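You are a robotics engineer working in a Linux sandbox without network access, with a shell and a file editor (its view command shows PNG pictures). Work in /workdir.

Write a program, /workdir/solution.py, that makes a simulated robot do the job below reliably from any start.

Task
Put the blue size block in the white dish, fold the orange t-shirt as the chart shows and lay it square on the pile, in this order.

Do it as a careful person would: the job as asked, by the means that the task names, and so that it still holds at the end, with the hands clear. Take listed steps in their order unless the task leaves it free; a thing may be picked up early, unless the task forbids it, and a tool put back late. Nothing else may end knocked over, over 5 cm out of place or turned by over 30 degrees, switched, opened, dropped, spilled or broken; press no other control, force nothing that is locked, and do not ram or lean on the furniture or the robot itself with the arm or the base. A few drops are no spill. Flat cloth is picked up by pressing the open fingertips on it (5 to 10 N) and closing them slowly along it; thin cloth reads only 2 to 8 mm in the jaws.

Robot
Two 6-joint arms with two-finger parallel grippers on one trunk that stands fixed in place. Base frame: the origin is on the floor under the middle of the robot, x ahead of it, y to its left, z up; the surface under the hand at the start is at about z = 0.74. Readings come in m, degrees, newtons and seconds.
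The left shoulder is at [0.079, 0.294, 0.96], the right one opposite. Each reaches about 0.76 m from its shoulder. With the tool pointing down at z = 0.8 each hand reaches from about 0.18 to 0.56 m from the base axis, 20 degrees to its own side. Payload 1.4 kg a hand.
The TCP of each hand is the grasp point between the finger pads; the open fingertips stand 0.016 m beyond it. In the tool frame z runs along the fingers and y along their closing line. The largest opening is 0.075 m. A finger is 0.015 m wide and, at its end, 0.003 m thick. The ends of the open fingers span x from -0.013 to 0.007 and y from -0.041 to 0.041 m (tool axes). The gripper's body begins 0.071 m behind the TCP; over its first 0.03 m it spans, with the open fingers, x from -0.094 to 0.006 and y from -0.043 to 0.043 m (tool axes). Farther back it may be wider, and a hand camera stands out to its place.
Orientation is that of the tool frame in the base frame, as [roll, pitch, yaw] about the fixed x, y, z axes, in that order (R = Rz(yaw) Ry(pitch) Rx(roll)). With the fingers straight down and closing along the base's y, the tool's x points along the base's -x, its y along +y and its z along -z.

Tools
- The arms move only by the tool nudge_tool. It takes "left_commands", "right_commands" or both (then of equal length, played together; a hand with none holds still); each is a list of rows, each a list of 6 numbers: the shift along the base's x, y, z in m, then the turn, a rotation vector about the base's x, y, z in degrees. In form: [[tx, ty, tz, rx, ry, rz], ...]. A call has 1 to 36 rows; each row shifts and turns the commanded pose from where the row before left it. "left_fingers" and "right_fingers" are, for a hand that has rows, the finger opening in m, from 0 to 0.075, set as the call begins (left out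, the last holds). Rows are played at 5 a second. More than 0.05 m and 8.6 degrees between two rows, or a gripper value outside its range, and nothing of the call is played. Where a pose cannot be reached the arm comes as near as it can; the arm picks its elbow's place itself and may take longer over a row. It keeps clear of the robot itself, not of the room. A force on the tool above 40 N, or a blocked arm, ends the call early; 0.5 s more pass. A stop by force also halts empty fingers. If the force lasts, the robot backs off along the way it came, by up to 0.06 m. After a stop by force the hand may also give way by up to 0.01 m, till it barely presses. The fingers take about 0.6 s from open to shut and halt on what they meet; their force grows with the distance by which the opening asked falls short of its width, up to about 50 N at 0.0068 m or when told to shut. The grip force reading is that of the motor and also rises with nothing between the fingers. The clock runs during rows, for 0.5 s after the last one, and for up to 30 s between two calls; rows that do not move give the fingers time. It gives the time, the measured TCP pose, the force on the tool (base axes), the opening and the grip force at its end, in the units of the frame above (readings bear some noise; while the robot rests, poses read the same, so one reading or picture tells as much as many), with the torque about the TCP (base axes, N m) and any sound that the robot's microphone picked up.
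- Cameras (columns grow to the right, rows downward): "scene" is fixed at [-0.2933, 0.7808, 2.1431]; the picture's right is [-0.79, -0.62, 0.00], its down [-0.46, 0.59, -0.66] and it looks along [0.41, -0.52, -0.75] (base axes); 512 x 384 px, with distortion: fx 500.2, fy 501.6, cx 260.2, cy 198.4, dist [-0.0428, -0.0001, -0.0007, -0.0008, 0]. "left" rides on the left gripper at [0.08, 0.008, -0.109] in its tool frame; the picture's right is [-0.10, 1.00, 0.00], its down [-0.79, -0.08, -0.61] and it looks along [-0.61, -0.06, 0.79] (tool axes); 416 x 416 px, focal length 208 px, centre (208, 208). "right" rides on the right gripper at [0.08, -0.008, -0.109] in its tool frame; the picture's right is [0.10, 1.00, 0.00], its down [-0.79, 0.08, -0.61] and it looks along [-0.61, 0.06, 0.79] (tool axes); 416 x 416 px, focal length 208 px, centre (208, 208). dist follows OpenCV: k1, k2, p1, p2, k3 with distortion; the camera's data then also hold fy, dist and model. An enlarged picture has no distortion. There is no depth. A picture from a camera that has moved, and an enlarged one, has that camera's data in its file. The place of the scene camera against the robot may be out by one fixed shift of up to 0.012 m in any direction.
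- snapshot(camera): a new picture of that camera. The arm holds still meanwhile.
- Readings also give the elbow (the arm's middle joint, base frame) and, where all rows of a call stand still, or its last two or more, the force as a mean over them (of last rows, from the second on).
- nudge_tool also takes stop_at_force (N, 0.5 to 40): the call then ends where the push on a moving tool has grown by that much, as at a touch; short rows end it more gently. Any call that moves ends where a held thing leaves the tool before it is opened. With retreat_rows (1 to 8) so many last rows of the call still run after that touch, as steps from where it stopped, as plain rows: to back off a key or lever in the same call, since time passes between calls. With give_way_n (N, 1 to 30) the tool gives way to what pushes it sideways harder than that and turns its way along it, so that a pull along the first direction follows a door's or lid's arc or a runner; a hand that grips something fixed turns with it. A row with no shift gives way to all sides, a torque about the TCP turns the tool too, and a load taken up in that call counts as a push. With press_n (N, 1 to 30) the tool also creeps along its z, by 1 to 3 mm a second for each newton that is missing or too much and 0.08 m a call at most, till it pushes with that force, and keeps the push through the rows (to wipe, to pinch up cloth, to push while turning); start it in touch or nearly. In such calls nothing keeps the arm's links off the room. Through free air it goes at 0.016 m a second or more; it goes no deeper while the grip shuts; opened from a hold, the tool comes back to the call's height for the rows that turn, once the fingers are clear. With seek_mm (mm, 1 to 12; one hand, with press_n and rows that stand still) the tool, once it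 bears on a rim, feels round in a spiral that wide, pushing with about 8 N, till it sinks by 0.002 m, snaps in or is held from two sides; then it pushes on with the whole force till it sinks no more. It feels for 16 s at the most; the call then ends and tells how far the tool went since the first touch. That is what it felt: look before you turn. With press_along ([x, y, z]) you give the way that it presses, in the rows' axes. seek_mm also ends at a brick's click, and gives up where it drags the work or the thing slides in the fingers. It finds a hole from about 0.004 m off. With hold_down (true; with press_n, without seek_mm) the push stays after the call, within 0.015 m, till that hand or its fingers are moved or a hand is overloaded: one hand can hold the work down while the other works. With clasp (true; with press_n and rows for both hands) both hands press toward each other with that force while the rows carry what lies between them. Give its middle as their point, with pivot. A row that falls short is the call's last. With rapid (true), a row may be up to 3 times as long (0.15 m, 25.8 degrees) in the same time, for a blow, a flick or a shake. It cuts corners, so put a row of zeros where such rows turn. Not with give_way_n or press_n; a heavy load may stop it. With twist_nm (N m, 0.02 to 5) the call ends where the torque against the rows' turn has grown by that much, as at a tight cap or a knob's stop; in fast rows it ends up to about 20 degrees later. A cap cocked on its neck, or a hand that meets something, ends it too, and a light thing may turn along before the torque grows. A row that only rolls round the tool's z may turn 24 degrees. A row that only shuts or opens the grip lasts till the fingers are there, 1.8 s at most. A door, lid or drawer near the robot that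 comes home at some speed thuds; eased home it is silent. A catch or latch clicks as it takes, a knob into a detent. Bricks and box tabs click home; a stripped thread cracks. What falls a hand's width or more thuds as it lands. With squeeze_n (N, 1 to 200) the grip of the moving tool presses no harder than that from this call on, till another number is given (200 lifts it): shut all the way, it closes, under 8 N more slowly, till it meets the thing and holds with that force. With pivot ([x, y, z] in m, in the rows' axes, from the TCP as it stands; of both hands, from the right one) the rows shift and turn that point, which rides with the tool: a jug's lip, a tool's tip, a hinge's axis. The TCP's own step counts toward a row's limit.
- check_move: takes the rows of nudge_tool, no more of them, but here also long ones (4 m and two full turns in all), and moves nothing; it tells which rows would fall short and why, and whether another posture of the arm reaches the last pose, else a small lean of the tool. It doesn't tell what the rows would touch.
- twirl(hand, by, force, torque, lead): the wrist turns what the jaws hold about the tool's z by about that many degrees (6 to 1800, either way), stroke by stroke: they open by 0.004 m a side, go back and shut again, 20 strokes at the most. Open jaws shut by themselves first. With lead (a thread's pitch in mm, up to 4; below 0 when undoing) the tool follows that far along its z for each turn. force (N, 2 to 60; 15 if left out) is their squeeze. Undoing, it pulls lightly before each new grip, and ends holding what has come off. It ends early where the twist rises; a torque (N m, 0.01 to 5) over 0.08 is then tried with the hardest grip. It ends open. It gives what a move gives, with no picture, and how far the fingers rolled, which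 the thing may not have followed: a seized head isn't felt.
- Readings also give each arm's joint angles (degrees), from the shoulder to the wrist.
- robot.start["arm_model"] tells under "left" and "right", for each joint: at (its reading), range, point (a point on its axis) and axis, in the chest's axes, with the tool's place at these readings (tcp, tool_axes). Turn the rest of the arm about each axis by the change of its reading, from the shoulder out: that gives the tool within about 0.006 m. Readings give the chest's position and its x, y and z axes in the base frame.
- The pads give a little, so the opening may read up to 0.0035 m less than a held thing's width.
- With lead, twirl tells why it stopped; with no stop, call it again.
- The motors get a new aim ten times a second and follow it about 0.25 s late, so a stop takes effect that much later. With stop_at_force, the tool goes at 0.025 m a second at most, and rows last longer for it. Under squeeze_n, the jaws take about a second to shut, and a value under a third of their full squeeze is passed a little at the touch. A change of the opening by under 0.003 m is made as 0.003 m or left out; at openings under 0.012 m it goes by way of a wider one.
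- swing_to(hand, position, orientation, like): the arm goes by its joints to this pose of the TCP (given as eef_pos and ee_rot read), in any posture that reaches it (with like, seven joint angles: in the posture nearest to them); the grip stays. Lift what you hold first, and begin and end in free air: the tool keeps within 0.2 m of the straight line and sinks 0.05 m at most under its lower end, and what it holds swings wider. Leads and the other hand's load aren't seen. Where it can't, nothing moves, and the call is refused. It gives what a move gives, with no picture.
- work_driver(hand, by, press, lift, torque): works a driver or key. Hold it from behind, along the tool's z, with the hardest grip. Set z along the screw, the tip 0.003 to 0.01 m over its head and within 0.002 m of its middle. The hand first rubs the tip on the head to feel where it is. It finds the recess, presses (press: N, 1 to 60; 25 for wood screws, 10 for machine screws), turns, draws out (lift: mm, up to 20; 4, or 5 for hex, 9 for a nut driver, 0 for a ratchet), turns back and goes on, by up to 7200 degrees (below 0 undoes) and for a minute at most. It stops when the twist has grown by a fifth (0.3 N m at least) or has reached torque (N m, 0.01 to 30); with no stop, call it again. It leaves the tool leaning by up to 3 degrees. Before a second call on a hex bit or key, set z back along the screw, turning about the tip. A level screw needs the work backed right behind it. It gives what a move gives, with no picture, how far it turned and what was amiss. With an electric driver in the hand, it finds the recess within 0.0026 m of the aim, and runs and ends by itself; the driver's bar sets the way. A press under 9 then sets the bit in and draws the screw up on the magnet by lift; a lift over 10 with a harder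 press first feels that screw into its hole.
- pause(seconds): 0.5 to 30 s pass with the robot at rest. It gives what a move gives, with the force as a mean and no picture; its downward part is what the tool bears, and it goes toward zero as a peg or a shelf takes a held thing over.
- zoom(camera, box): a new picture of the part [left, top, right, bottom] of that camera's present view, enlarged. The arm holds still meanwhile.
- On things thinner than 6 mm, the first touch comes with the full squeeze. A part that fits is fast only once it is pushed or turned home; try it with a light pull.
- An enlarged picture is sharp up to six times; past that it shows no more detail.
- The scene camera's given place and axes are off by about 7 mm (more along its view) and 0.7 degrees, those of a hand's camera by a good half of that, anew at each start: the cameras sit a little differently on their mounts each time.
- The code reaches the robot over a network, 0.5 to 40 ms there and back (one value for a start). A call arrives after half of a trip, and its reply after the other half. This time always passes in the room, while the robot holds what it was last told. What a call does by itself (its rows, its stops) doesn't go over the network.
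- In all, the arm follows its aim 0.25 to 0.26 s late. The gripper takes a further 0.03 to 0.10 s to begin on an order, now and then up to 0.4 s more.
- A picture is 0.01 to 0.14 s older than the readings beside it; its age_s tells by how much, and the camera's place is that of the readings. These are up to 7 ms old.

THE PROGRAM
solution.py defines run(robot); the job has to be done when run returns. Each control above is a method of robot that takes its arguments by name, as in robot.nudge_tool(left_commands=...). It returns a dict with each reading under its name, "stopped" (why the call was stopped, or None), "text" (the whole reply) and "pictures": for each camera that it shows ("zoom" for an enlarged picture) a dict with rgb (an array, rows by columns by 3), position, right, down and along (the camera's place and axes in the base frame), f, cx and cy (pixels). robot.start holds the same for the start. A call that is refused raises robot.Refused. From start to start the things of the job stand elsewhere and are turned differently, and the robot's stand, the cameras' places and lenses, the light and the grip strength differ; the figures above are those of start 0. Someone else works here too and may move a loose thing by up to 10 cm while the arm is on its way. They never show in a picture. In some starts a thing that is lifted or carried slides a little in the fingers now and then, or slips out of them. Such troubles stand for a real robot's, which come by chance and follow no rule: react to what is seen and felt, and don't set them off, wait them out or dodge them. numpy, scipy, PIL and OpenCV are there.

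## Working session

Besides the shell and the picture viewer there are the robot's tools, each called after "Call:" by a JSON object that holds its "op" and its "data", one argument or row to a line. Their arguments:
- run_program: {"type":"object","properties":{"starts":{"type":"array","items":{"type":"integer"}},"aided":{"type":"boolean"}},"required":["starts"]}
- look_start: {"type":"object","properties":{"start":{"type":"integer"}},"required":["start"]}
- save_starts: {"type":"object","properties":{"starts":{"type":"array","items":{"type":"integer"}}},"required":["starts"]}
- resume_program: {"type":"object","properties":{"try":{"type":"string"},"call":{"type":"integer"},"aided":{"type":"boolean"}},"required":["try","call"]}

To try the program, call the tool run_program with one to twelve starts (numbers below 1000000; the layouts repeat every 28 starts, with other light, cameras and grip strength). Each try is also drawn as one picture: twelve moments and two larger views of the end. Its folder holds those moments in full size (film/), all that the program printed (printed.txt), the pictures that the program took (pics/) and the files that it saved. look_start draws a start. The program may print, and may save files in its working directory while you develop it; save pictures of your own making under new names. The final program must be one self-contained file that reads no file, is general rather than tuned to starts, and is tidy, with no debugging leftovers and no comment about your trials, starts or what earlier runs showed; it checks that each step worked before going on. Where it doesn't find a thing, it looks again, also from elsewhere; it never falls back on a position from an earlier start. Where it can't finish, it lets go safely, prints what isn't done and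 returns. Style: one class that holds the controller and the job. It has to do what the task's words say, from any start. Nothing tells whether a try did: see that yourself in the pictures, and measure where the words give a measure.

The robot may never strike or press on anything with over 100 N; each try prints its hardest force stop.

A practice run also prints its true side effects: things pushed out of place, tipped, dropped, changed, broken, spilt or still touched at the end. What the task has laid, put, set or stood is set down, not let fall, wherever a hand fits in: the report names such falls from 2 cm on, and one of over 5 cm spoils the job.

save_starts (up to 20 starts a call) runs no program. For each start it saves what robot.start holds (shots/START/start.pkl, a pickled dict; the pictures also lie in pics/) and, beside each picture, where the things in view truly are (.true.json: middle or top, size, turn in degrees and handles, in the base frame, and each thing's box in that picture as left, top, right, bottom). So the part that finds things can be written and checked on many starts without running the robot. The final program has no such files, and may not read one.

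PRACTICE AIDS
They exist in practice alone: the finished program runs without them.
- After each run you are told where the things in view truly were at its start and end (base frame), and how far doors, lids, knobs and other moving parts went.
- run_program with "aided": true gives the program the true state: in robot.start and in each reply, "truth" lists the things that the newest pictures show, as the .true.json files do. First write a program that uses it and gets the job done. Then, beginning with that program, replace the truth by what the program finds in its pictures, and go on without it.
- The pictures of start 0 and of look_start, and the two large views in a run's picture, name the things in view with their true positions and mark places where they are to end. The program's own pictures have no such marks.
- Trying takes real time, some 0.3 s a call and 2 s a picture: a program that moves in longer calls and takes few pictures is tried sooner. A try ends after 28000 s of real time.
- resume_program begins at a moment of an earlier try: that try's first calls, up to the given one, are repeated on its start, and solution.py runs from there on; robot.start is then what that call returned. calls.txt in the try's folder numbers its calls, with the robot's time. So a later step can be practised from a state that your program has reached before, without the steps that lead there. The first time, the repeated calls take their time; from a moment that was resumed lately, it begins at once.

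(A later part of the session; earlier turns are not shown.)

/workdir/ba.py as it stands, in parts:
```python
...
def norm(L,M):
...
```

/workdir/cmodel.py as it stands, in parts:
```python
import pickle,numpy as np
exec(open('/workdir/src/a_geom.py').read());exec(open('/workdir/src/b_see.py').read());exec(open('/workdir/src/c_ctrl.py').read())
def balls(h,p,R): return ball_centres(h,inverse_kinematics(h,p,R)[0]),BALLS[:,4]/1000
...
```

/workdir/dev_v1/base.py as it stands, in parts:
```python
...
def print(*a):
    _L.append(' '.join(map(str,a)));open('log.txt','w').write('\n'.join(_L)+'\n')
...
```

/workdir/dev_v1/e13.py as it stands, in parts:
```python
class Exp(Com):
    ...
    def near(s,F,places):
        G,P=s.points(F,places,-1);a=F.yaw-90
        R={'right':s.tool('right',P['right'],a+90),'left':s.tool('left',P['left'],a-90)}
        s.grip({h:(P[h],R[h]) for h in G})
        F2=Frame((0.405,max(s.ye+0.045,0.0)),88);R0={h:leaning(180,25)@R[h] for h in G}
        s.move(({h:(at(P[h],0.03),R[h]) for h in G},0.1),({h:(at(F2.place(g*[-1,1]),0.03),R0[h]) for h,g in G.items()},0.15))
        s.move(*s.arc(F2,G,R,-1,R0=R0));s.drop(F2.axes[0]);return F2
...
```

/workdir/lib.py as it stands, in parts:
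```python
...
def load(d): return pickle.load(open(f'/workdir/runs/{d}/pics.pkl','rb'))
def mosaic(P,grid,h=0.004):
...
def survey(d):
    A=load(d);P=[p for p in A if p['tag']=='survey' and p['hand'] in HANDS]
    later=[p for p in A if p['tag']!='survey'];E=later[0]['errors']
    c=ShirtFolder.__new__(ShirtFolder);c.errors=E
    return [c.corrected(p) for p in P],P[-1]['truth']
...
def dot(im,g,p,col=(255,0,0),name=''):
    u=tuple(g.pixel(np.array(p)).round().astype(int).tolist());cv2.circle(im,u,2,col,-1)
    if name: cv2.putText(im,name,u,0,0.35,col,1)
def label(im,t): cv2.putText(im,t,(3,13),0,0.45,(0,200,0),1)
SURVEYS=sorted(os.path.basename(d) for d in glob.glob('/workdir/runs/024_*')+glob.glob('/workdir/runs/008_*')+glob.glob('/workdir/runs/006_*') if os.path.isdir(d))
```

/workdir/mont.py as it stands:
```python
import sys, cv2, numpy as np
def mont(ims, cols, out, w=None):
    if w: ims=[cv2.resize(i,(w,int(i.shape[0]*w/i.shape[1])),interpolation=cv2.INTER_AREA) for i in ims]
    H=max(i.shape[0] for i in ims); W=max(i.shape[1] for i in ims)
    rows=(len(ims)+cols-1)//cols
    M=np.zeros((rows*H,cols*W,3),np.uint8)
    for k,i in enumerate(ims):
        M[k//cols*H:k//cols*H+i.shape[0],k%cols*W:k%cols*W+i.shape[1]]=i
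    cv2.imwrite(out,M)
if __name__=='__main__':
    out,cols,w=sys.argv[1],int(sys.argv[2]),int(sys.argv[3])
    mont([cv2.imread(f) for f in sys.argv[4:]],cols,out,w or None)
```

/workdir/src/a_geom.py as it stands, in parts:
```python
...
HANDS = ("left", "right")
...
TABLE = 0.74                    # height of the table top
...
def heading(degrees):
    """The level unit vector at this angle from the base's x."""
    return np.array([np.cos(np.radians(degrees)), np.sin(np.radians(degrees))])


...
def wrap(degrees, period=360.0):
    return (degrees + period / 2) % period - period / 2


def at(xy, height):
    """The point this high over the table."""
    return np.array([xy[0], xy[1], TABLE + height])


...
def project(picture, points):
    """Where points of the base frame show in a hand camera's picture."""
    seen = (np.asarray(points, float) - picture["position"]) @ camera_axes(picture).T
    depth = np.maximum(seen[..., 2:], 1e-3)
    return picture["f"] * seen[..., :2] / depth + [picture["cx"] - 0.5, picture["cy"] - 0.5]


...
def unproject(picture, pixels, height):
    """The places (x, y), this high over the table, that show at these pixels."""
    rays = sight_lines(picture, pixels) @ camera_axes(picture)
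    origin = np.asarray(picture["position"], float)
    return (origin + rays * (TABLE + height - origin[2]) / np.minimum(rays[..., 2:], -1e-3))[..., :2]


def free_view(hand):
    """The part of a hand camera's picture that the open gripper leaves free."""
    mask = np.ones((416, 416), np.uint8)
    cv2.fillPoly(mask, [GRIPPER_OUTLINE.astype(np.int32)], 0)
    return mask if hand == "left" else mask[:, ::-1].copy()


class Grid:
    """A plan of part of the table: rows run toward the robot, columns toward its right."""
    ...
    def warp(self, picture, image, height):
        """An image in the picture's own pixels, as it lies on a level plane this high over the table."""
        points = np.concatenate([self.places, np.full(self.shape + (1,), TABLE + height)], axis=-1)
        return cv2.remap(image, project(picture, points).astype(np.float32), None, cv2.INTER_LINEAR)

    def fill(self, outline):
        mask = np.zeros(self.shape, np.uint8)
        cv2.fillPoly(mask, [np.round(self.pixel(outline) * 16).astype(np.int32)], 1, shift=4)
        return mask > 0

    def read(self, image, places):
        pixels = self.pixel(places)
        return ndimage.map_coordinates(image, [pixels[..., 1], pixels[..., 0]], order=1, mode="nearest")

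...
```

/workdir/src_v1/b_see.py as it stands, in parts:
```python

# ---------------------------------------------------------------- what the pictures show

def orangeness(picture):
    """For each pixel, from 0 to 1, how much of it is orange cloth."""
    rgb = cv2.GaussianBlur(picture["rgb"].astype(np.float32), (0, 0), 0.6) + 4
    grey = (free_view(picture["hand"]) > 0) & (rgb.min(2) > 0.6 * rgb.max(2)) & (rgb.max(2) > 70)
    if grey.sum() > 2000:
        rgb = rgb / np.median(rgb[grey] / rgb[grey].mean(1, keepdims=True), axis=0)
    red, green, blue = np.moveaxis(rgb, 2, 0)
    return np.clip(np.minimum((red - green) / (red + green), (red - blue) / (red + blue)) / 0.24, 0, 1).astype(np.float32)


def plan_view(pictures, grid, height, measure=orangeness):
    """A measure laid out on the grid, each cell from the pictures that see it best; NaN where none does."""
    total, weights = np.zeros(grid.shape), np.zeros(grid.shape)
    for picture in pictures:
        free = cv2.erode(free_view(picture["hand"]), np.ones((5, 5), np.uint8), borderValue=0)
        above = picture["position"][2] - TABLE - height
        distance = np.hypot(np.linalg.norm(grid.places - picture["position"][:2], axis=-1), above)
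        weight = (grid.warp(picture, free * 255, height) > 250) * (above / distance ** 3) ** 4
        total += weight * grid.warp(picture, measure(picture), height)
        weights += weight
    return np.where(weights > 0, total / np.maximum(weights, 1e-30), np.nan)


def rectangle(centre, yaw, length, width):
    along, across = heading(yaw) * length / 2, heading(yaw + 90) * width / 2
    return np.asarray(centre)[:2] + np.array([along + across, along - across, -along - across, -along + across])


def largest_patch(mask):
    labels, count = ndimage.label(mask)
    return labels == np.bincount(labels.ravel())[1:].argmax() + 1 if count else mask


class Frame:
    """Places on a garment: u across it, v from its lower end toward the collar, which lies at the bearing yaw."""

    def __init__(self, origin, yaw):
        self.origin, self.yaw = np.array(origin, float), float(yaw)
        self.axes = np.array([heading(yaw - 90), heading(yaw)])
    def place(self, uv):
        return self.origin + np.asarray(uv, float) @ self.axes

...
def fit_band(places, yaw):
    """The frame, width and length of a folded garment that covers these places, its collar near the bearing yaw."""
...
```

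View /workdir/v/a.png

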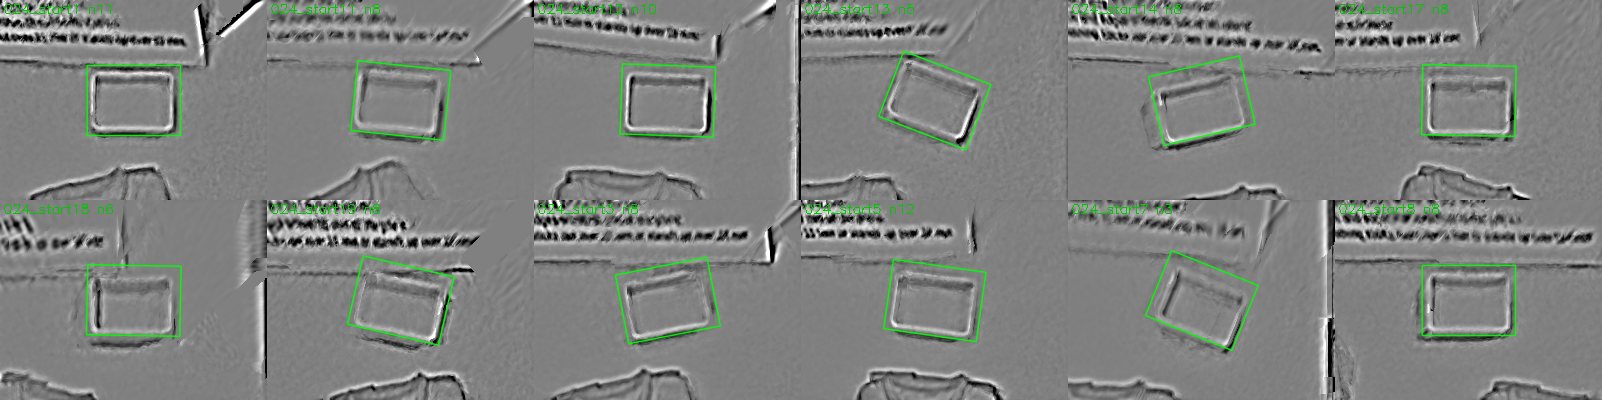

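```bash
cd /workdir && python3 - <<'EOF'
s=open('src/b_see.py').read()
i=s.index('def plan_view')
head='''

# ---------------------------------------------------------------- what the pictures show

def colours(picture):
    """The red, green and blue of a picture, without its camera's colour cast."""
    rgb = cv2.GaussianBlur(picture["rgb"].astype(np.float32), (0, 0), 0.6) + 4
    grey = (free_view(picture["hand"]) > 0) & (rgb.min(2) > 0.6 * rgb.max(2)) & (rgb.max(2) > 70)
    if grey.sum() > 2000:
        rgb = rgb / np.median(rgb[grey] / rgb[grey].mean(1, keepdims=True), axis=0)
    return np.moveaxis(rgb, 2, 0)


def excess(first, second, full):
    return np.clip((first - second) / (first + second) / full, 0, 1).astype(np.float32)


def orangeness(picture):
    red, green, blue = colours(picture)
    return excess(red, np.maximum(green, blue), 0.24)


def blueness(picture):
    red, green, blue = colours(picture)
    return excess(blue, np.maximum(red, green) + 8, 0.24)


def brightness(picture):
    return np.log(cv2.GaussianBlur(picture["rgb"].astype(np.float32).mean(2), (0, 0), 0.7) + 12)


def layers(pictures, grid, height, measure):
    """A measure of each picture, laid out on the grid at this height over the table; masked where it is hidden."""
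    free = {hand: 255 * cv2.erode(free_view(hand), np.ones((7, 7), np.uint8), borderValue=0) for hand in HANDS}
    return np.ma.array([grid.warp(picture, measure(picture), height) for picture in pictures],
                       mask=[grid.warp(picture, free[picture["hand"]], height) < 250 for picture in pictures])


def plan_view(pictures, grid, height, measure=orangeness):
    """A measure laid out on the grid, each cell from the pictures that see it best; 0 where none does."""
    cameras = np.array([picture["position"] for picture in pictures])[:, None, None]
    above = cameras[..., 2] - TABLE - height
    distance = np.hypot(np.linalg.norm(grid.places - cameras[..., :2], axis=-1), above)
    return np.ma.average(layers(pictures, grid, height, measure), 0, (above / distance ** 3) ** 4).filled(0)


'''
tail=s[s.index('def rectangle'):]
open('src/b_see.py','w').write(head+tail)
EOF
cat > src/b_things.py <<'EOF'

WORK_PLACE = Grid((0.08, 0.85), (-0.5, 0.6), 0.002)
BLOCK = np.array([0.06, 0.034, 0.02])           # length, width and height
DISH = np.array([0.117, 0.082, 0.022])
PILE = np.array([0.232, 0.196, 0.041])


def mean_over(image, grid, outline):
    """For each cell, the image's mean over an outline that is given from that cell."""
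    reach = grid.step * np.ceil(np.abs(outline).max() / grid.step + 1)
    kernel = Grid((-reach - grid.step, reach), (-reach - grid.step, reach), grid.step).fill(outline).astype(np.float32)
    return cv2.filter2D(image.astype(np.float32), -1, kernel / kernel.sum(), borderType=cv2.BORDER_CONSTANT)


def best_frame(grid, score):
    """The place and the yaw, within a quarter turn of straight ahead, at which a score is highest; and that score."""
    def best(yaws):
        scores = np.array([score(yaw) for yaw in yaws])
        k, row, column = np.unravel_index(scores.argmax(), scores.shape)
        return Frame(grid.places[row, column], yaws[k]), scores.max()

    return best(best(np.arange(-90, 90, 6))[0].yaw + np.arange(-4, 4.1, 0.5))


def find_pile(pictures):
    """The middle of the pile and the bearing of its collars, or None."""
    grid = WORK_PLACE
    solid = ndimage.binary_fill_holes(layers(pictures, grid, 0.032, orangeness).min(0).filled(0) > 0.5)

    def score(yaw):
        inner, outer = (mean_over(solid, grid, rectangle((0, 0), yaw, *PILE[:2] + more)) for more in (-0.02, 0.02))
        return inner + 0.3 * (inner * np.prod(PILE[:2] - 0.02) - outer * np.prod(PILE[:2] + 0.02)) / np.prod(PILE[:2])

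    pile, _ = best_frame(grid, score)
    if solid[grid.fill(rectangle(pile.origin, pile.yaw, *PILE[:2]))].mean() < 0.9:
        return None
    frame, _, length = fit_band(grid.places[solid & grid.fill(rectangle(pile.origin, pile.yaw, *PILE[:2] + 0.024))], pile.yaw)
    return Frame(frame.place([0, PILE[0] / 2]), frame.yaw)


def find_dish(pictures):
    """The middle of the dish and the bearing of its long sides, or None: its rim is a bright line on all four sides."""
    grid = WORK_PLACE
    shades = layers(pictures, grid, DISH[2], brightness)
    ridges = [ndimage.gaussian_filter(shade, 0.8) - ndimage.gaussian_filter(shade, 2) for shade in shades.filled(np.nan)]
    ridge = np.tanh(np.ma.median(np.ma.masked_invalid(ridges), 0).filled(0) / 0.03)

    def score(yaw):
        sides = [mean_over(ridge, grid, rectangle(heading(yaw + 90 * k) * DISH[k % 2] / 2, yaw + 90 * k, 0.002,
                                                  DISH[1 - k % 2] - 0.015)) for k in range(4)]
        floor = mean_over(np.abs(ridge), grid, rectangle((0, 0), yaw, *DISH[:2] - 0.03))
        return (np.min(sides, 0) + np.mean(sides, 0)) / 2 - 0.5 * floor

    dish, sureness = best_frame(grid, score)
    find_dish.s=sureness
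    return dish if sureness > 0.1 else None


def blue_patch(picture):
    """The pixels of the block's outline in a picture, or None where it isn't seen whole."""
    free = cv2.erode(free_view(picture["hand"]), np.ones((5, 5), np.uint8), borderValue=0)
    blue = cv2.morphologyEx((blueness(picture) > 0.5).astype(np.uint8) * free, cv2.MORPH_CLOSE, np.ones((3, 3)))
    patch = largest_patch(blue > 0)
    if patch.sum() < 60 or (ndimage.binary_dilation(patch, iterations=2) > free).any():
        return None
    return cv2.convexHull(np.argwhere(patch)[:, ::-1].astype(np.int32))[:, 0]


def find_block(pictures, height=None):
    """The middle of the block, the bearing across it and the middle's height (found too, unless told), or None."""
    sights = [(picture, patch) for picture in pictures for patch in [blue_patch(picture)] if patch is not None]
    if len(sights) < (1 if height else 2):
        return None
    ways = heading(np.arange(0, 360, 22.5))

    def misses(x):
        corners = [at(xy, x[3] + dz * BLOCK[2]) for xy in rectangle(x, x[2], BLOCK[1], BLOCK[0]) for dz in (-0.5, 0.5)]
        return np.concatenate([(project(picture, corners) @ ways).max(0) - (patch @ ways).max(0) - 0.5
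                               for picture, patch in sights] + [[2000 * (x[3] - height) if height else 0]])

    middle = np.median([unproject(picture, patch.mean(0), height or 0.03) for picture, patch in sights], axis=0)
    fit = min((least_squares(misses, [*middle, yaw, height or 0.03], loss="cauchy", f_scale=2, x_scale=[1, 1, 2000, 1])
               for yaw in (-60, 0, 60)), key=lambda fit: fit.cost)
    find_block.s=np.median(np.abs(fit.fun)),len(sights)
    if np.median(np.abs(fit.fun)) > 4:
        return None
    return Frame(fit.x[:2], wrap(fit.x[2], 180)), fit.x[3]
EOF
cat > t2.py <<'EOF'
from lib import *
import time
for d in SURVEYS:
    P,T=survey(d);t0=time.time()
    F=find_pile(P);t1=time.time();D=find_dish(P);t2=time.time();B,h=find_block(P);t3=time.time()
    e=lambda F,k,o: f"{((F.origin-T[k]['centre'][:2])*1000).round().astype(int)} {wrap(F.yaw-T[k]['yaw']-o,180):.1f}" if F else None
    print(d[4:].ljust(8),'pile',e(F,'pile',90),'dish',e(D,'white dish',0),f'{find_dish.s:.2f}','block',e(B,'blue size block',90),f'{h:.3f} {find_block.s[0]:.1f} {find_block.s[1]}',f'{t1-t0:.1f} {t2-t1:.1f} {t3-t2:.1f}')
EOF
python3 t2.py
```

```text
start0   pile [-2 -1] -0.6 dish [-10  -1] -1.5 0.45 block [-4  1] -1.8 0.049 1.6 5 3.1 5.4 1.0
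start10  pile [-3 -1] -1.0 dish [-4  2] -1.0 0.68 block [-2  1] -0.9 0.049 1.1 6 3.7 8.5 1.0
start15  pile [-3  1] -1.8 dish [-4  2] -1.0 0.60 block [-3  3] 0.9 0.052 1.2 5 2.7 6.3 0.8
start16  pile [0 2] -1.4 dish [-8  6] 1.5 0.55 block [0 5] -0.3 0.045 1.1 5 2.8 6.9 0.9
start2   pile [-3  1] -1.2 dish [-10   5] -1.5 0.33 block [-1  2] 0.2 0.051 1.6 11 3.9 6.8 1.7
start4   pile [-2 -5] -0.4 dish [-6  0] 0.5 0.55 block [-1 -3] 1.4 0.048 1.4 5 5.1 5.9 0.8
start6   pile None dish [-7  1] -2.5 0.44 block [-3 -1] 0.2 0.048 1.2 8 2.7 4.9 0.9
start9   pile [-1 -4] -0.3 dish [-6 -1] 0.5 0.33 block [-1 -2] 0.3 0.047 1.0 5 2.6 5.1 1.0
start0   pile [-4  0] -0.5 dish [-10   1] -0.5 0.58 block [-4  0] -2.4 0.051 1.4 5 2.6 5.0 0.8
start16  pile None dish [-10   6] 1.5 0.52 block [-1  5] -0.6 0.044 1.3 5 2.8 5.1 0.9
start2   pile [-3  0] -1.1 dish [-10   5] -1.5 0.33 block [-2  2] -0.1 0.051 1.6 11 2.9 5.5 0.9
start6   pile None dish [-7  1] -1.0 0.38 block [-3  0] -0.0 0.047 1.1 7 5.1 8.1 1.3
start1   pile [-2  1] -1.8 dish [-2  2] 0.0 0.75 block [4 7] -4.6 0.039 0.8 2 3.5 7.9 1.0
start11  pile [-2  1] -0.1 dish [-2  6] 0.5 0.53 block [0 2] 1.7 0.051 1.2 6 4.6 6.9 0.7
start12  pile [-5  0] -0.1 dish [-4  3] -0.5 0.73 block [2 4] 0.0 0.040 1.0 2 2.9 4.6 0.7
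start13  pile [ 1 -1] -1.6 dish [2 2] 1.0 0.60 block [4 3] -2.0 0.044 0.9 3 2.6 5.3 0.8
start14  pile [-5 -1] -0.9 dish [-12   1] -3.0 0.38 block [-5  1] 1.9 0.047 1.2 6 2.8 5.5 0.9
start17  pile [-5  0] -0.8 dish [-9  1] 0.5 0.53 block [-4  1] 0.0 0.049 1.2 5 2.7 5.1 0.8
start18  pile None dish [-8  5] 0.5 0.37 block [-1  1] 1.9 0.050 1.4 7 2.6 4.5 0.9
start19  pile [-3 -2] -0.2 dish [-11   2] 1.0 0.40 block [-1 -1] 0.4 0.046 1.0 5 3.6 4.9 0.8
start3   pile None dish [-5  2] -1.0 0.38 block [-1  1] -0.4 0.047 1.1 7 3.0 5.3 0.8
start5   pile [ 2 -3] 0.7 dish [-6  3] 2.5 0.54 block [6 4] 0.6 0.035 0.9 2 2.9 5.1 0.8
start7   pile None dish [-10   1] 0.0 0.28 block [1 1] 0.7 0.041 1.3 4 2.6 5.1 0.7
start8   pile [-3 -1] -0.7 dish [-4  0] 0.5 0.67 block [-3  0] -0.7 0.048 1.3 5 2.6 4.7 0.8
```

```bash
cd /workdir && python3 - <<'EOF'
s=open('src/b_things.py').read()
s=s.replace('''    solid = ndimage.binary_fill_holes(layers(pictures, grid, 0.032, orangeness).min(0).filled(0) > 0.5)
''','''    coloured = layers(pictures, grid, 0.032, lambda picture: cv2.morphologyEx(
        orangeness(picture) + blueness(picture), cv2.MORPH_CLOSE, np.ones((5, 5))))
    solid = ndimage.binary_fill_holes(ndimage.binary_closing(coloured.min(0).filled(0) > 0.5, iterations=3))
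''')
open('src/b_things.py','w').write(s)
EOF
cat > t2.py <<'EOF'
from lib import *
ims=[]
for d in SURVEYS[:8]+SURVEYS[12:]:
    P,T=survey(d);t=T['orange t-shirt'];c=t['centre'];F=find_pile(P)
    print(d[9:],((F.origin-T['pile']['centre'][:2])*1000).round() if F else None,end='; ')
    g=Grid((c[0]-.18,c[0]+.18),(c[1]-.17,c[1]+.19),0.0015)
    m=layers(P,g,0.004,orangeness).min(0).filled(0)
    im=mosaic(P,g,0.004);cs=cv2.findContours((m>0.5).astype(np.uint8),cv2.RETR_EXTERNAL,1)[0];cv2.drawContours(im,cs,-1,(255,255,0),1)
    for n,q in zip(['H1','H2','S2','S1','N'],t['own_corners']+[t['neck']]): dot(im,g,q,name=n)
    label(im,d);ims.append(im)
mont(ims,7,'v/a.png')
EOF
python3 t2.py
```

```text
0 [-2. -1.]; 10 [-3. -1.]; 15 [-3.  1.]; 16 [-0.  2.]; 2 [-3.  1.]; 4 [-2. -5.]; 6 [-2. -4.]; 9 [-1. -4.]; 1 [-2.  1.]; 11 [-2.  1.]; 12 [-5.  0.]; 13 [ 1. -1.]; 14 [-5. -1.]; 17 [-5. -0.]; 18 None; 19 [-3. -2.]; 3 None; 5 [ 2. -3.]; 7 None; 8 [-3. -1.]; 
```

View /workdir/v/a.png

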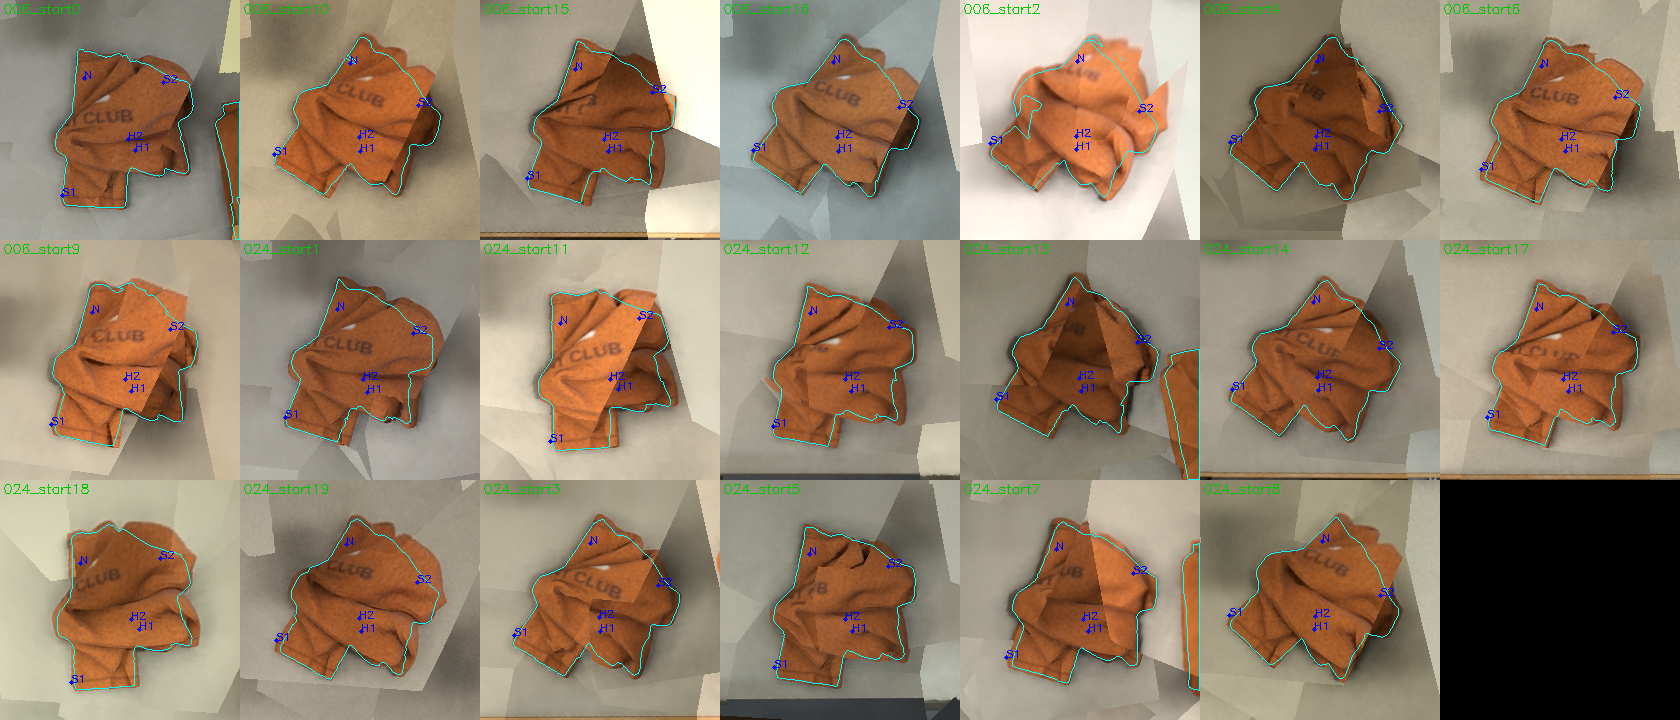

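```bash
cd /workdir && cat > t2.py <<'EOF'
from lib import *
ims=[]
P,T=survey('006_start2');c=T['orange t-shirt']['centre']
for i,p in enumerate(P):
    o=orangeness(p);r,g,b=colours(p);m=(r-b)/(r+b)>0.15;m&=free_view(p['hand'])>0
    if m.sum()>3000:
        print(i,p['hand'],np.percentile(p['rgb'][m],[50,95],axis=0).astype(int).tolist(),np.percentile(((r-g)/(r+g))[m],[5,25,50,90]),np.percentile(((r-b)/(r+b))[m],[5,25,50,90]))
    if i in (0,2,8,10): ims+=[p['rgb'][...,::-1].copy(),cv2.cvtColor((o*255).astype(np.uint8),8)]
for d in ['024_start18','024_start3','024_start7']:
    P,T=survey(d);c=T['pile']['centre'];g=Grid((c[0]-.2,c[0]+.216),(c[1]-.2,c[1]+.216),0.001)
    L=layers(P,g,0.032,lambda picture: cv2.morphologyEx(orangeness(picture) + blueness(picture), cv2.MORPH_CLOSE, np.ones((5, 5))))
    ims.append(cv2.cvtColor((L.min(0).filled(0)*255).clip(0,255).astype(np.uint8),8));print(d,L[:,200:230,150:260].min((1,2)))
mont(ims,4,'v/a.png',330)
EOF
python3 t2.py
```

```text
0 left [[96, 60, 36], [242, 164, 114]] [0.096 0.215 0.25  0.36 ] [0.222 0.398 0.478 0.585]
1 right [[67, 34, 19], [243, 164, 111]] [0.124 0.242 0.296 0.315] [0.271 0.444 0.496 0.536]
2 left [[202, 133, 76], [253, 215, 128]] [0.037 0.088 0.151 0.32 ] [0.203 0.301 0.384 0.538]
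3 right [[68, 36, 22], [235, 155, 105]] [0.131 0.242 0.276 0.306] [0.277 0.407 0.448 0.5  ]
4 left [[74, 39, 18], [237, 152, 100]] [0.122 0.228 0.284 0.342] [0.27  0.411 0.487 0.56 ]
5 right [[60, 30, 17], [224, 141, 90]] [0.165 0.244 0.287 0.319] [0.303 0.461 0.493 0.53 ]
6 left [[53, 24, 13], [244, 187, 132]] [0.092 0.233 0.313 0.345] [0.207 0.43  0.515 0.576]
7 right [[64, 32, 18], [232, 142, 83]] [0.14  0.247 0.284 0.32 ] [0.323 0.478 0.502 0.546]
8 left [[129, 75, 43], [249, 154, 100]] [0.148 0.226 0.261 0.352] [0.253 0.41  0.467 0.565]
9 right [[98, 65, 36], [234, 150, 109]] [0.092 0.225 0.244 0.276] [0.196 0.371 0.418 0.502]
10 left [[199, 117, 68], [248, 186, 137]] [0.083 0.206 0.237 0.264] [0.195 0.376 0.439 0.509]
11 right [[62, 32, 18], [232, 152, 105]] [0.105 0.224 0.275 0.324] [0.248 0.409 0.478 0.55 ]
12 left [[193, 111, 62], [241, 147, 101]] [0.173 0.234 0.25  0.279] [0.268 0.418 0.457 0.524]
13 right [[195, 118, 64], [225, 141, 95]] [0.125 0.238 0.243 0.255] [0.22  0.465 0.485 0.505]
14 left [[175, 122, 66], [227, 193, 115]] [0.039 0.052 0.123 0.362] [0.197 0.315 0.413 0.577]
15 right [[200, 122, 67], [233, 167, 124]] [0.092 0.217 0.238 0.248] [0.201 0.397 0.466 0.501]
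024_start18 [0.9594443440437317 1.0 0.9236512780189514 0.977491557598114 0.952167272567749 0.9855439066886902 0.8958868384361267 0.9986908435821533 0.9873601794242859 0.929552435874939 0.7041046619415283
 0.9878345727920532 -- 0.9814125299453735 0.8716983199119568 0.8185312747955322]
024_start3 [0.9681596755981445 0.8860936164855957 -- 0.8595202565193176 0.6001414656639099 0.9082216620445251 -- 0.6834418773651123 0.8992686867713928 0.986822783946991 0.5646486878395081 0.5585992932319641 --
 0.989741325378418 -- 0.6058986783027649]
024_start7 [0.836585521697998 0.9512481689453125 -- 0.7415518760681152 0.9315342307090759 0.8663944005966187 -- 0.9111256003379822 0.9820894002914429 1.0 0.9886126518249512 0.494182288646698 -- 1.0 -- 1.0]
```

View /workdir/v/a.png

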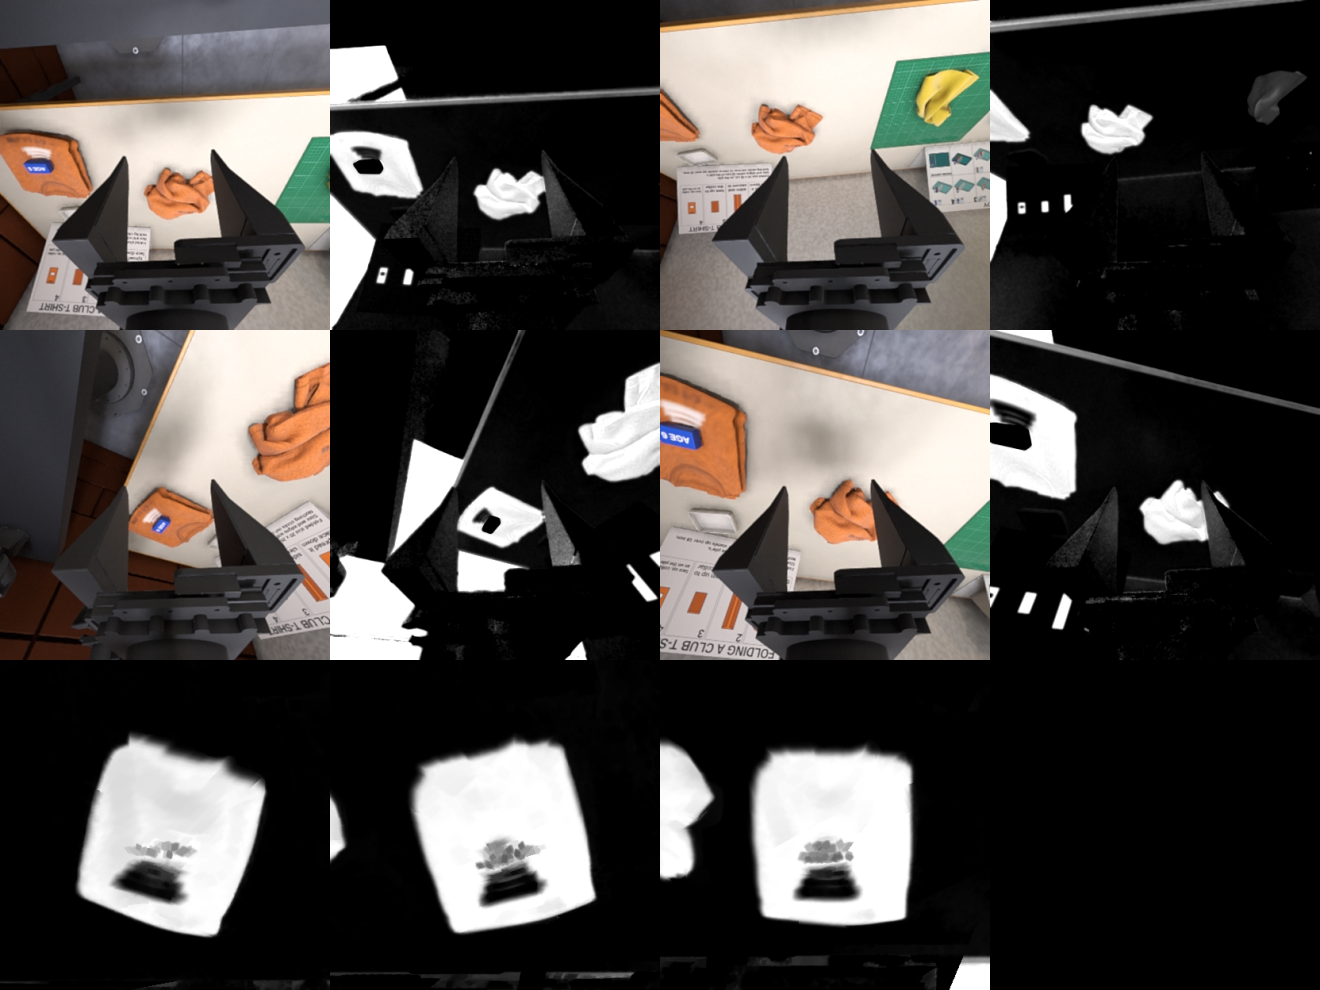

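```bash
cd /workdir && cat > t2.py <<'EOF'
from lib import *
ims=[]
for d in ['024_start18','024_start3','024_start7']:
    P,T=survey(d);grid=WORK_PLACE
    L=layers(P,grid,0.032,lambda picture: cv2.morphologyEx(orangeness(picture) + blueness(picture), cv2.MORPH_CLOSE, np.ones((5, 5))))
    solid = ndimage.binary_fill_holes(ndimage.binary_closing(L.min(0).filled(0) > 0.5, iterations=3))
    def score(yaw):
        inner, outer = (mean_over(solid, grid, rectangle((0, 0), yaw, *PILE[:2] + more)) for more in (-0.02, 0.02))
        return inner + 0.3 * (inner * np.prod(PILE[:2] - 0.02) - outer * np.prod(PILE[:2] + 0.02)) / np.prod(PILE[:2])
    pile,s=best_frame(grid,score);print(pile.origin,pile.yaw,s,T['pile'], solid[grid.fill(rectangle(pile.origin, pile.yaw, *PILE[:2]))].mean())
EOF
python3 t2.py
```

```text
[ 0.448 -0.062] -20.5 0.9577279977400818 {'name': 'folded orange t-shirt', 'centre': [0.459, -0.064, 0.771], 'size': [0.215, 0.244, 0.021], 'yaw': -106.0, 'tilt': 0, 'foot_top_z': [0.761, 0.781]} 0.8864579730197164
[ 0.35  -0.114] 10.5 0.9646441163813708 {'name': 'folded orange t-shirt', 'centre': [0.357, -0.109, 0.771], 'size': [0.215, 0.244, 0.021], 'yaw': -75.0, 'tilt': 0, 'foot_top_z': [0.761, 0.781]} 0.8993818681318682
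[ 0.376 -0.2  ] -2.0 0.966646036541353 {'name': 'folded orange t-shirt', 'centre': [0.383, -0.195, 0.771], 'size': [0.215, 0.244, 0.021], 'yaw': -90.0, 'tilt': 0, 'foot_top_z': [0.761, 0.781]} 0.8671437192861453
```

```bash
cd /workdir && cat > t2.py <<'EOF'
from lib import *
ims=[]
for tag in('laid','flat'):
  for d in ['008_start0','008_start2','008_start6','008_start16']:
    P=[p for p in load(d) if p['tag']==tag];t=P[-1]['truth']['orange t-shirt'];c=np.mean(t['own_corners'],0)
    g=Grid((c[0]-.29,c[0]+.29),(c[1]-.26,c[1]+.3),0.0014)
    im=mosaic(P,g,0.004)
    for n,q in zip(['H1','H2','S2','S1','N'],t['own_corners']+[t['neck']]): dot(im,g,q,name=n)
    label(im,d);ims.append(im)
mont(ims,4,'v/a.png')
EOF
python3 t2.py
```

```text
(no output)
```

View /workdir/v/a.png

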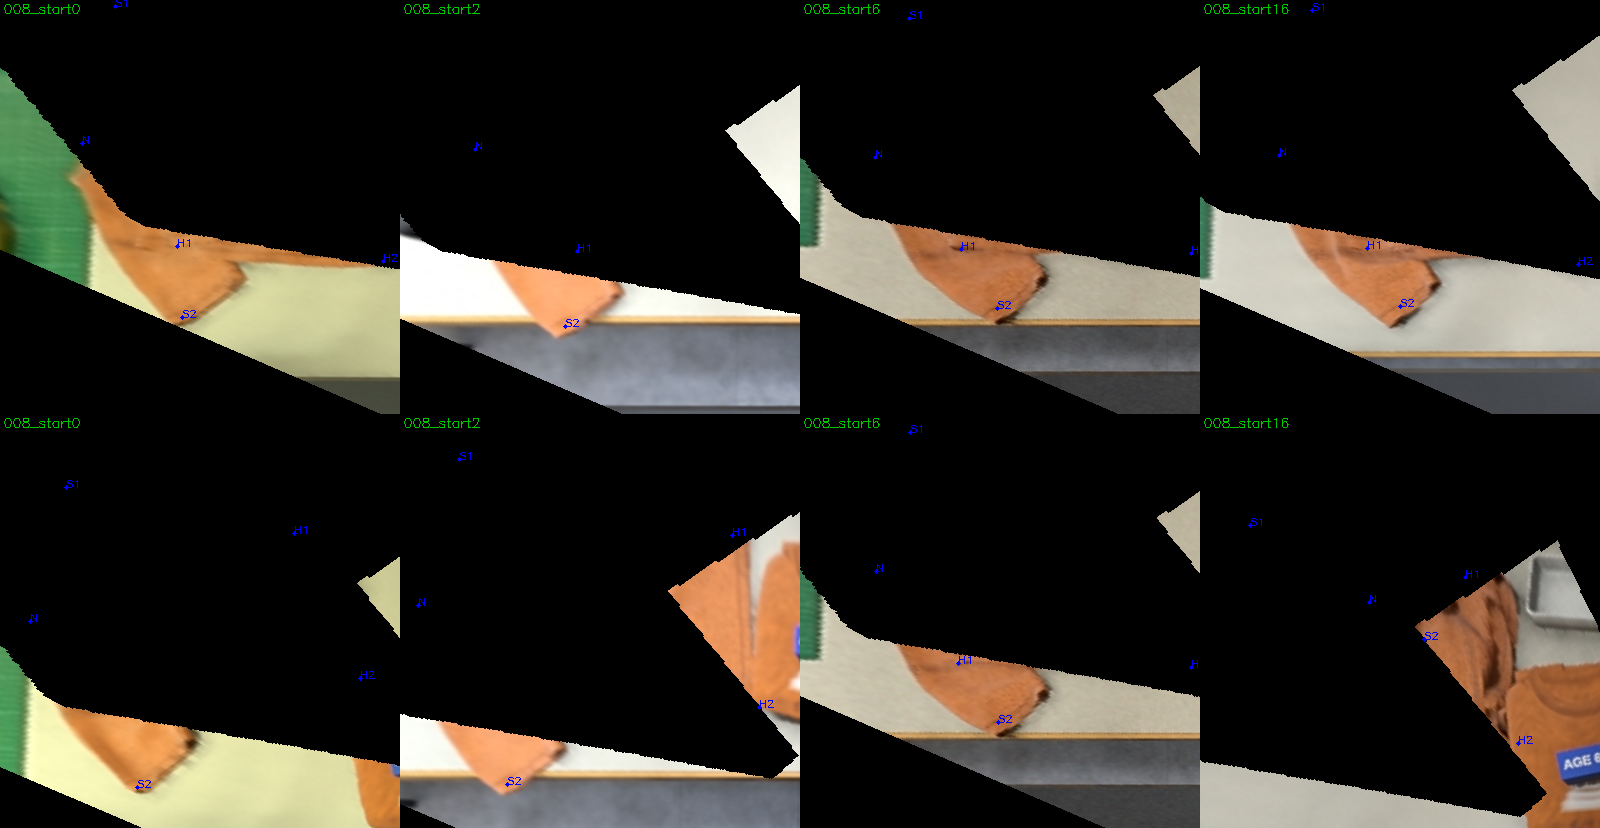

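```bash
cd /workdir && cat > t2.py <<'EOF'
from lib import *
ims=[]
def table_edge(P):
    grid=Grid((0.05,0.4),(-0.25,0.4),0.002)
    L=layers(P,grid,0,brightness).filled(np.nan)
    steep=np.ma.masked_invalid(np.abs(L[:,2:]-L[:,:-2]))
    prof=np.ma.median(np.ma.median(steep,0),1).filled(0)
    x=grid.places[1:-1,0,0];k=np.argmax(prof>0.5*prof.max())
    return x[k],prof.max(),x[prof.argmax()],prof[:max(k-5,1)].max()
for d in sorted(SURVEYS[:8]+SURVEYS[12:],key=lambda d:survey(d)[1]['pile']['centre'][0]):
    P,T=survey(d);p=T['pile'];ye=rectangle(p['centre'],p['yaw'],0.215,0.244)[:,1].max();D=T['white dish'];dr=rectangle(D['centre'],D['yaw'],.12,.085)
    ch=T.get('folding chart');cr=rectangle(ch['centre'],ch['yaw'],.42,.193) if ch else np.zeros((4,2));near=cr[np.argsort(cr[:,0])[:2]];cl=near[near[:,1].argmax()]
    yc=T['yellow cloth'];S1=T['orange t-shirt']['own_corners'][3]
    print(d[9:].ljust(3),np.array(table_edge(P)),f"ye {ye:.2f} pile {p['centre'][:2]} dish xmax {dr[:,0].max():.2f} ymax {dr[:,1].max():.2f} chart left foot",cl.round(2),'yellow y',min(c[1] for c in yc['corners']),'S1',S1[:2])
EOF
python3 t2.py
```

```text
13  [0.158 0.309 0.156 0.024] ye -0.05 pile [0.308, -0.176] dish xmax 0.61 ymax -0.25 chart left foot [0.62 0.06] yellow y 0.54 S1 [0.345, 0.194]
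12  [0.156 0.418 0.154 0.021] ye -0.06 pile [0.31, -0.176] dish xmax 0.58 ymax -0.18 chart left foot [0.65 0.11] yellow y 0.64 S1 [0.228, 0.273]
5   [0.158 0.508 0.156 0.027] ye -0.04 pile [0.313, -0.154] dish xmax 0.59 ymax -0.10 chart left foot [0.63 0.2 ] yellow y 0.64 S1 [0.206, 0.278]
0   [0.154 0.544 0.152 0.024] ye 0.07 pile [0.319, -0.051] dish xmax 0.62 ymax -0.15 chart left foot [0.65 0.12] yellow y 0.64 S1 [0.287, 0.295]
1   [0.158 0.544 0.156 0.023] ye -0.01 pile [0.322, -0.149] dish xmax 0.59 ymax -0.12 chart left foot [0.63 0.13] yellow y 0.64 S1 [0.332, 0.35]
4   [0.158 0.482 0.158 0.019] ye -0.12 pile [0.327, -0.253] dish xmax 0.60 ymax -0.16 chart left foot [ 0.65 -0.01] yellow y 0.54 S1 [0.332, 0.226]
8   [0.172 0.563 0.172 0.012] ye -0.09 pile [0.348, -0.222] dish xmax 0.64 ymax -0.05 chart left foot [0.68 0.1 ] yellow y 0.59 S1 [0.457, 0.32]
14  [0.17  0.696 0.168 0.022] ye -0.05 pile [0.351, -0.178] dish xmax 0.65 ymax -0.07 chart left foot [0.69 0.08] yellow y 0.59 S1 [0.301, 0.309]
3   [0.172 0.5   0.172 0.031] ye 0.03 pile [0.357, -0.109] dish xmax 0.64 ymax -0.09 chart left foot [0.67 0.11] yellow y 0.64 S1 [0.301, 0.328]
16  [0.174 0.726 0.172 0.018] ye -0.06 pile [0.361, -0.184] dish xmax 0.63 ymax -0.09 chart left foot [0.7  0.19] yellow y 0.59 S1 [0.391, 0.332]
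17  [0.17  0.466 0.17  0.023] ye -0.09 pile [0.365, -0.229] dish xmax 0.64 ymax -0.18 chart left foot [0.66 0.16] yellow y 0.59 S1 [0.262, 0.301]
10  [0.172 0.609 0.17  0.019] ye -0.09 pile [0.369, -0.225] dish xmax 0.64 ymax -0.13 chart left foot [0.66 0.1 ] yellow y 0.64 S1 [0.387, 0.319]
15  [0.172 0.548 0.172 0.025] ye -0.08 pile [0.378, -0.214] dish xmax 0.64 ymax -0.22 chart left foot [0.67 0.18] yellow y 0.54 S1 [0.26, 0.232]
11  [0.172 0.61  0.172 0.02 ] ye -0.04 pile [0.378, -0.193] dish xmax 0.66 ymax -0.17 chart left foot [0.69 0.07] yellow y 0.59 S1 [0.318, 0.224]
7   [0.224 0.542 0.222 0.019] ye -0.09 pile [0.383, -0.195] dish xmax 0.68 ymax -0.26 chart left foot [ 0.75 -0.01] yellow y 0.54 S1 [0.33, 0.176]
6   [0.222 0.689 0.22  0.024] ye -0.01 pile [0.39, -0.121] dish xmax 0.68 ymax -0.14 chart left foot [0.74 0.25] yellow y 0.64 S1 [0.404, 0.317]
9   [0.222 0.681 0.222 0.011] ye -0.13 pile [0.399, -0.239] dish xmax 0.68 ymax -0.15 chart left foot [0.71 0.  ] yellow y 0.54 S1 [0.413, 0.252]
19  [0.222 0.74  0.22  0.015] ye -0.10 pile [0.403, -0.232] dish xmax 0.69 ymax -0.16 chart left foot [0.72 0.06] yellow y 0.59 S1 [0.432, 0.357]
2   [0.272 0.611 0.27  0.008] ye -0.05 pile [0.454, -0.176] dish xmax 0.74 ymax -0.12 chart left foot [0. 0.] yellow y 0.64 S1 [0.555, 0.345]
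18  [0.274 0.631 0.272 0.017] ye 0.07 pile [0.459, -0.064] dish xmax 0.74 ymax -0.14 chart left foot [0. 0.] yellow y 0.64 S1 [0.409, 0.358]
```

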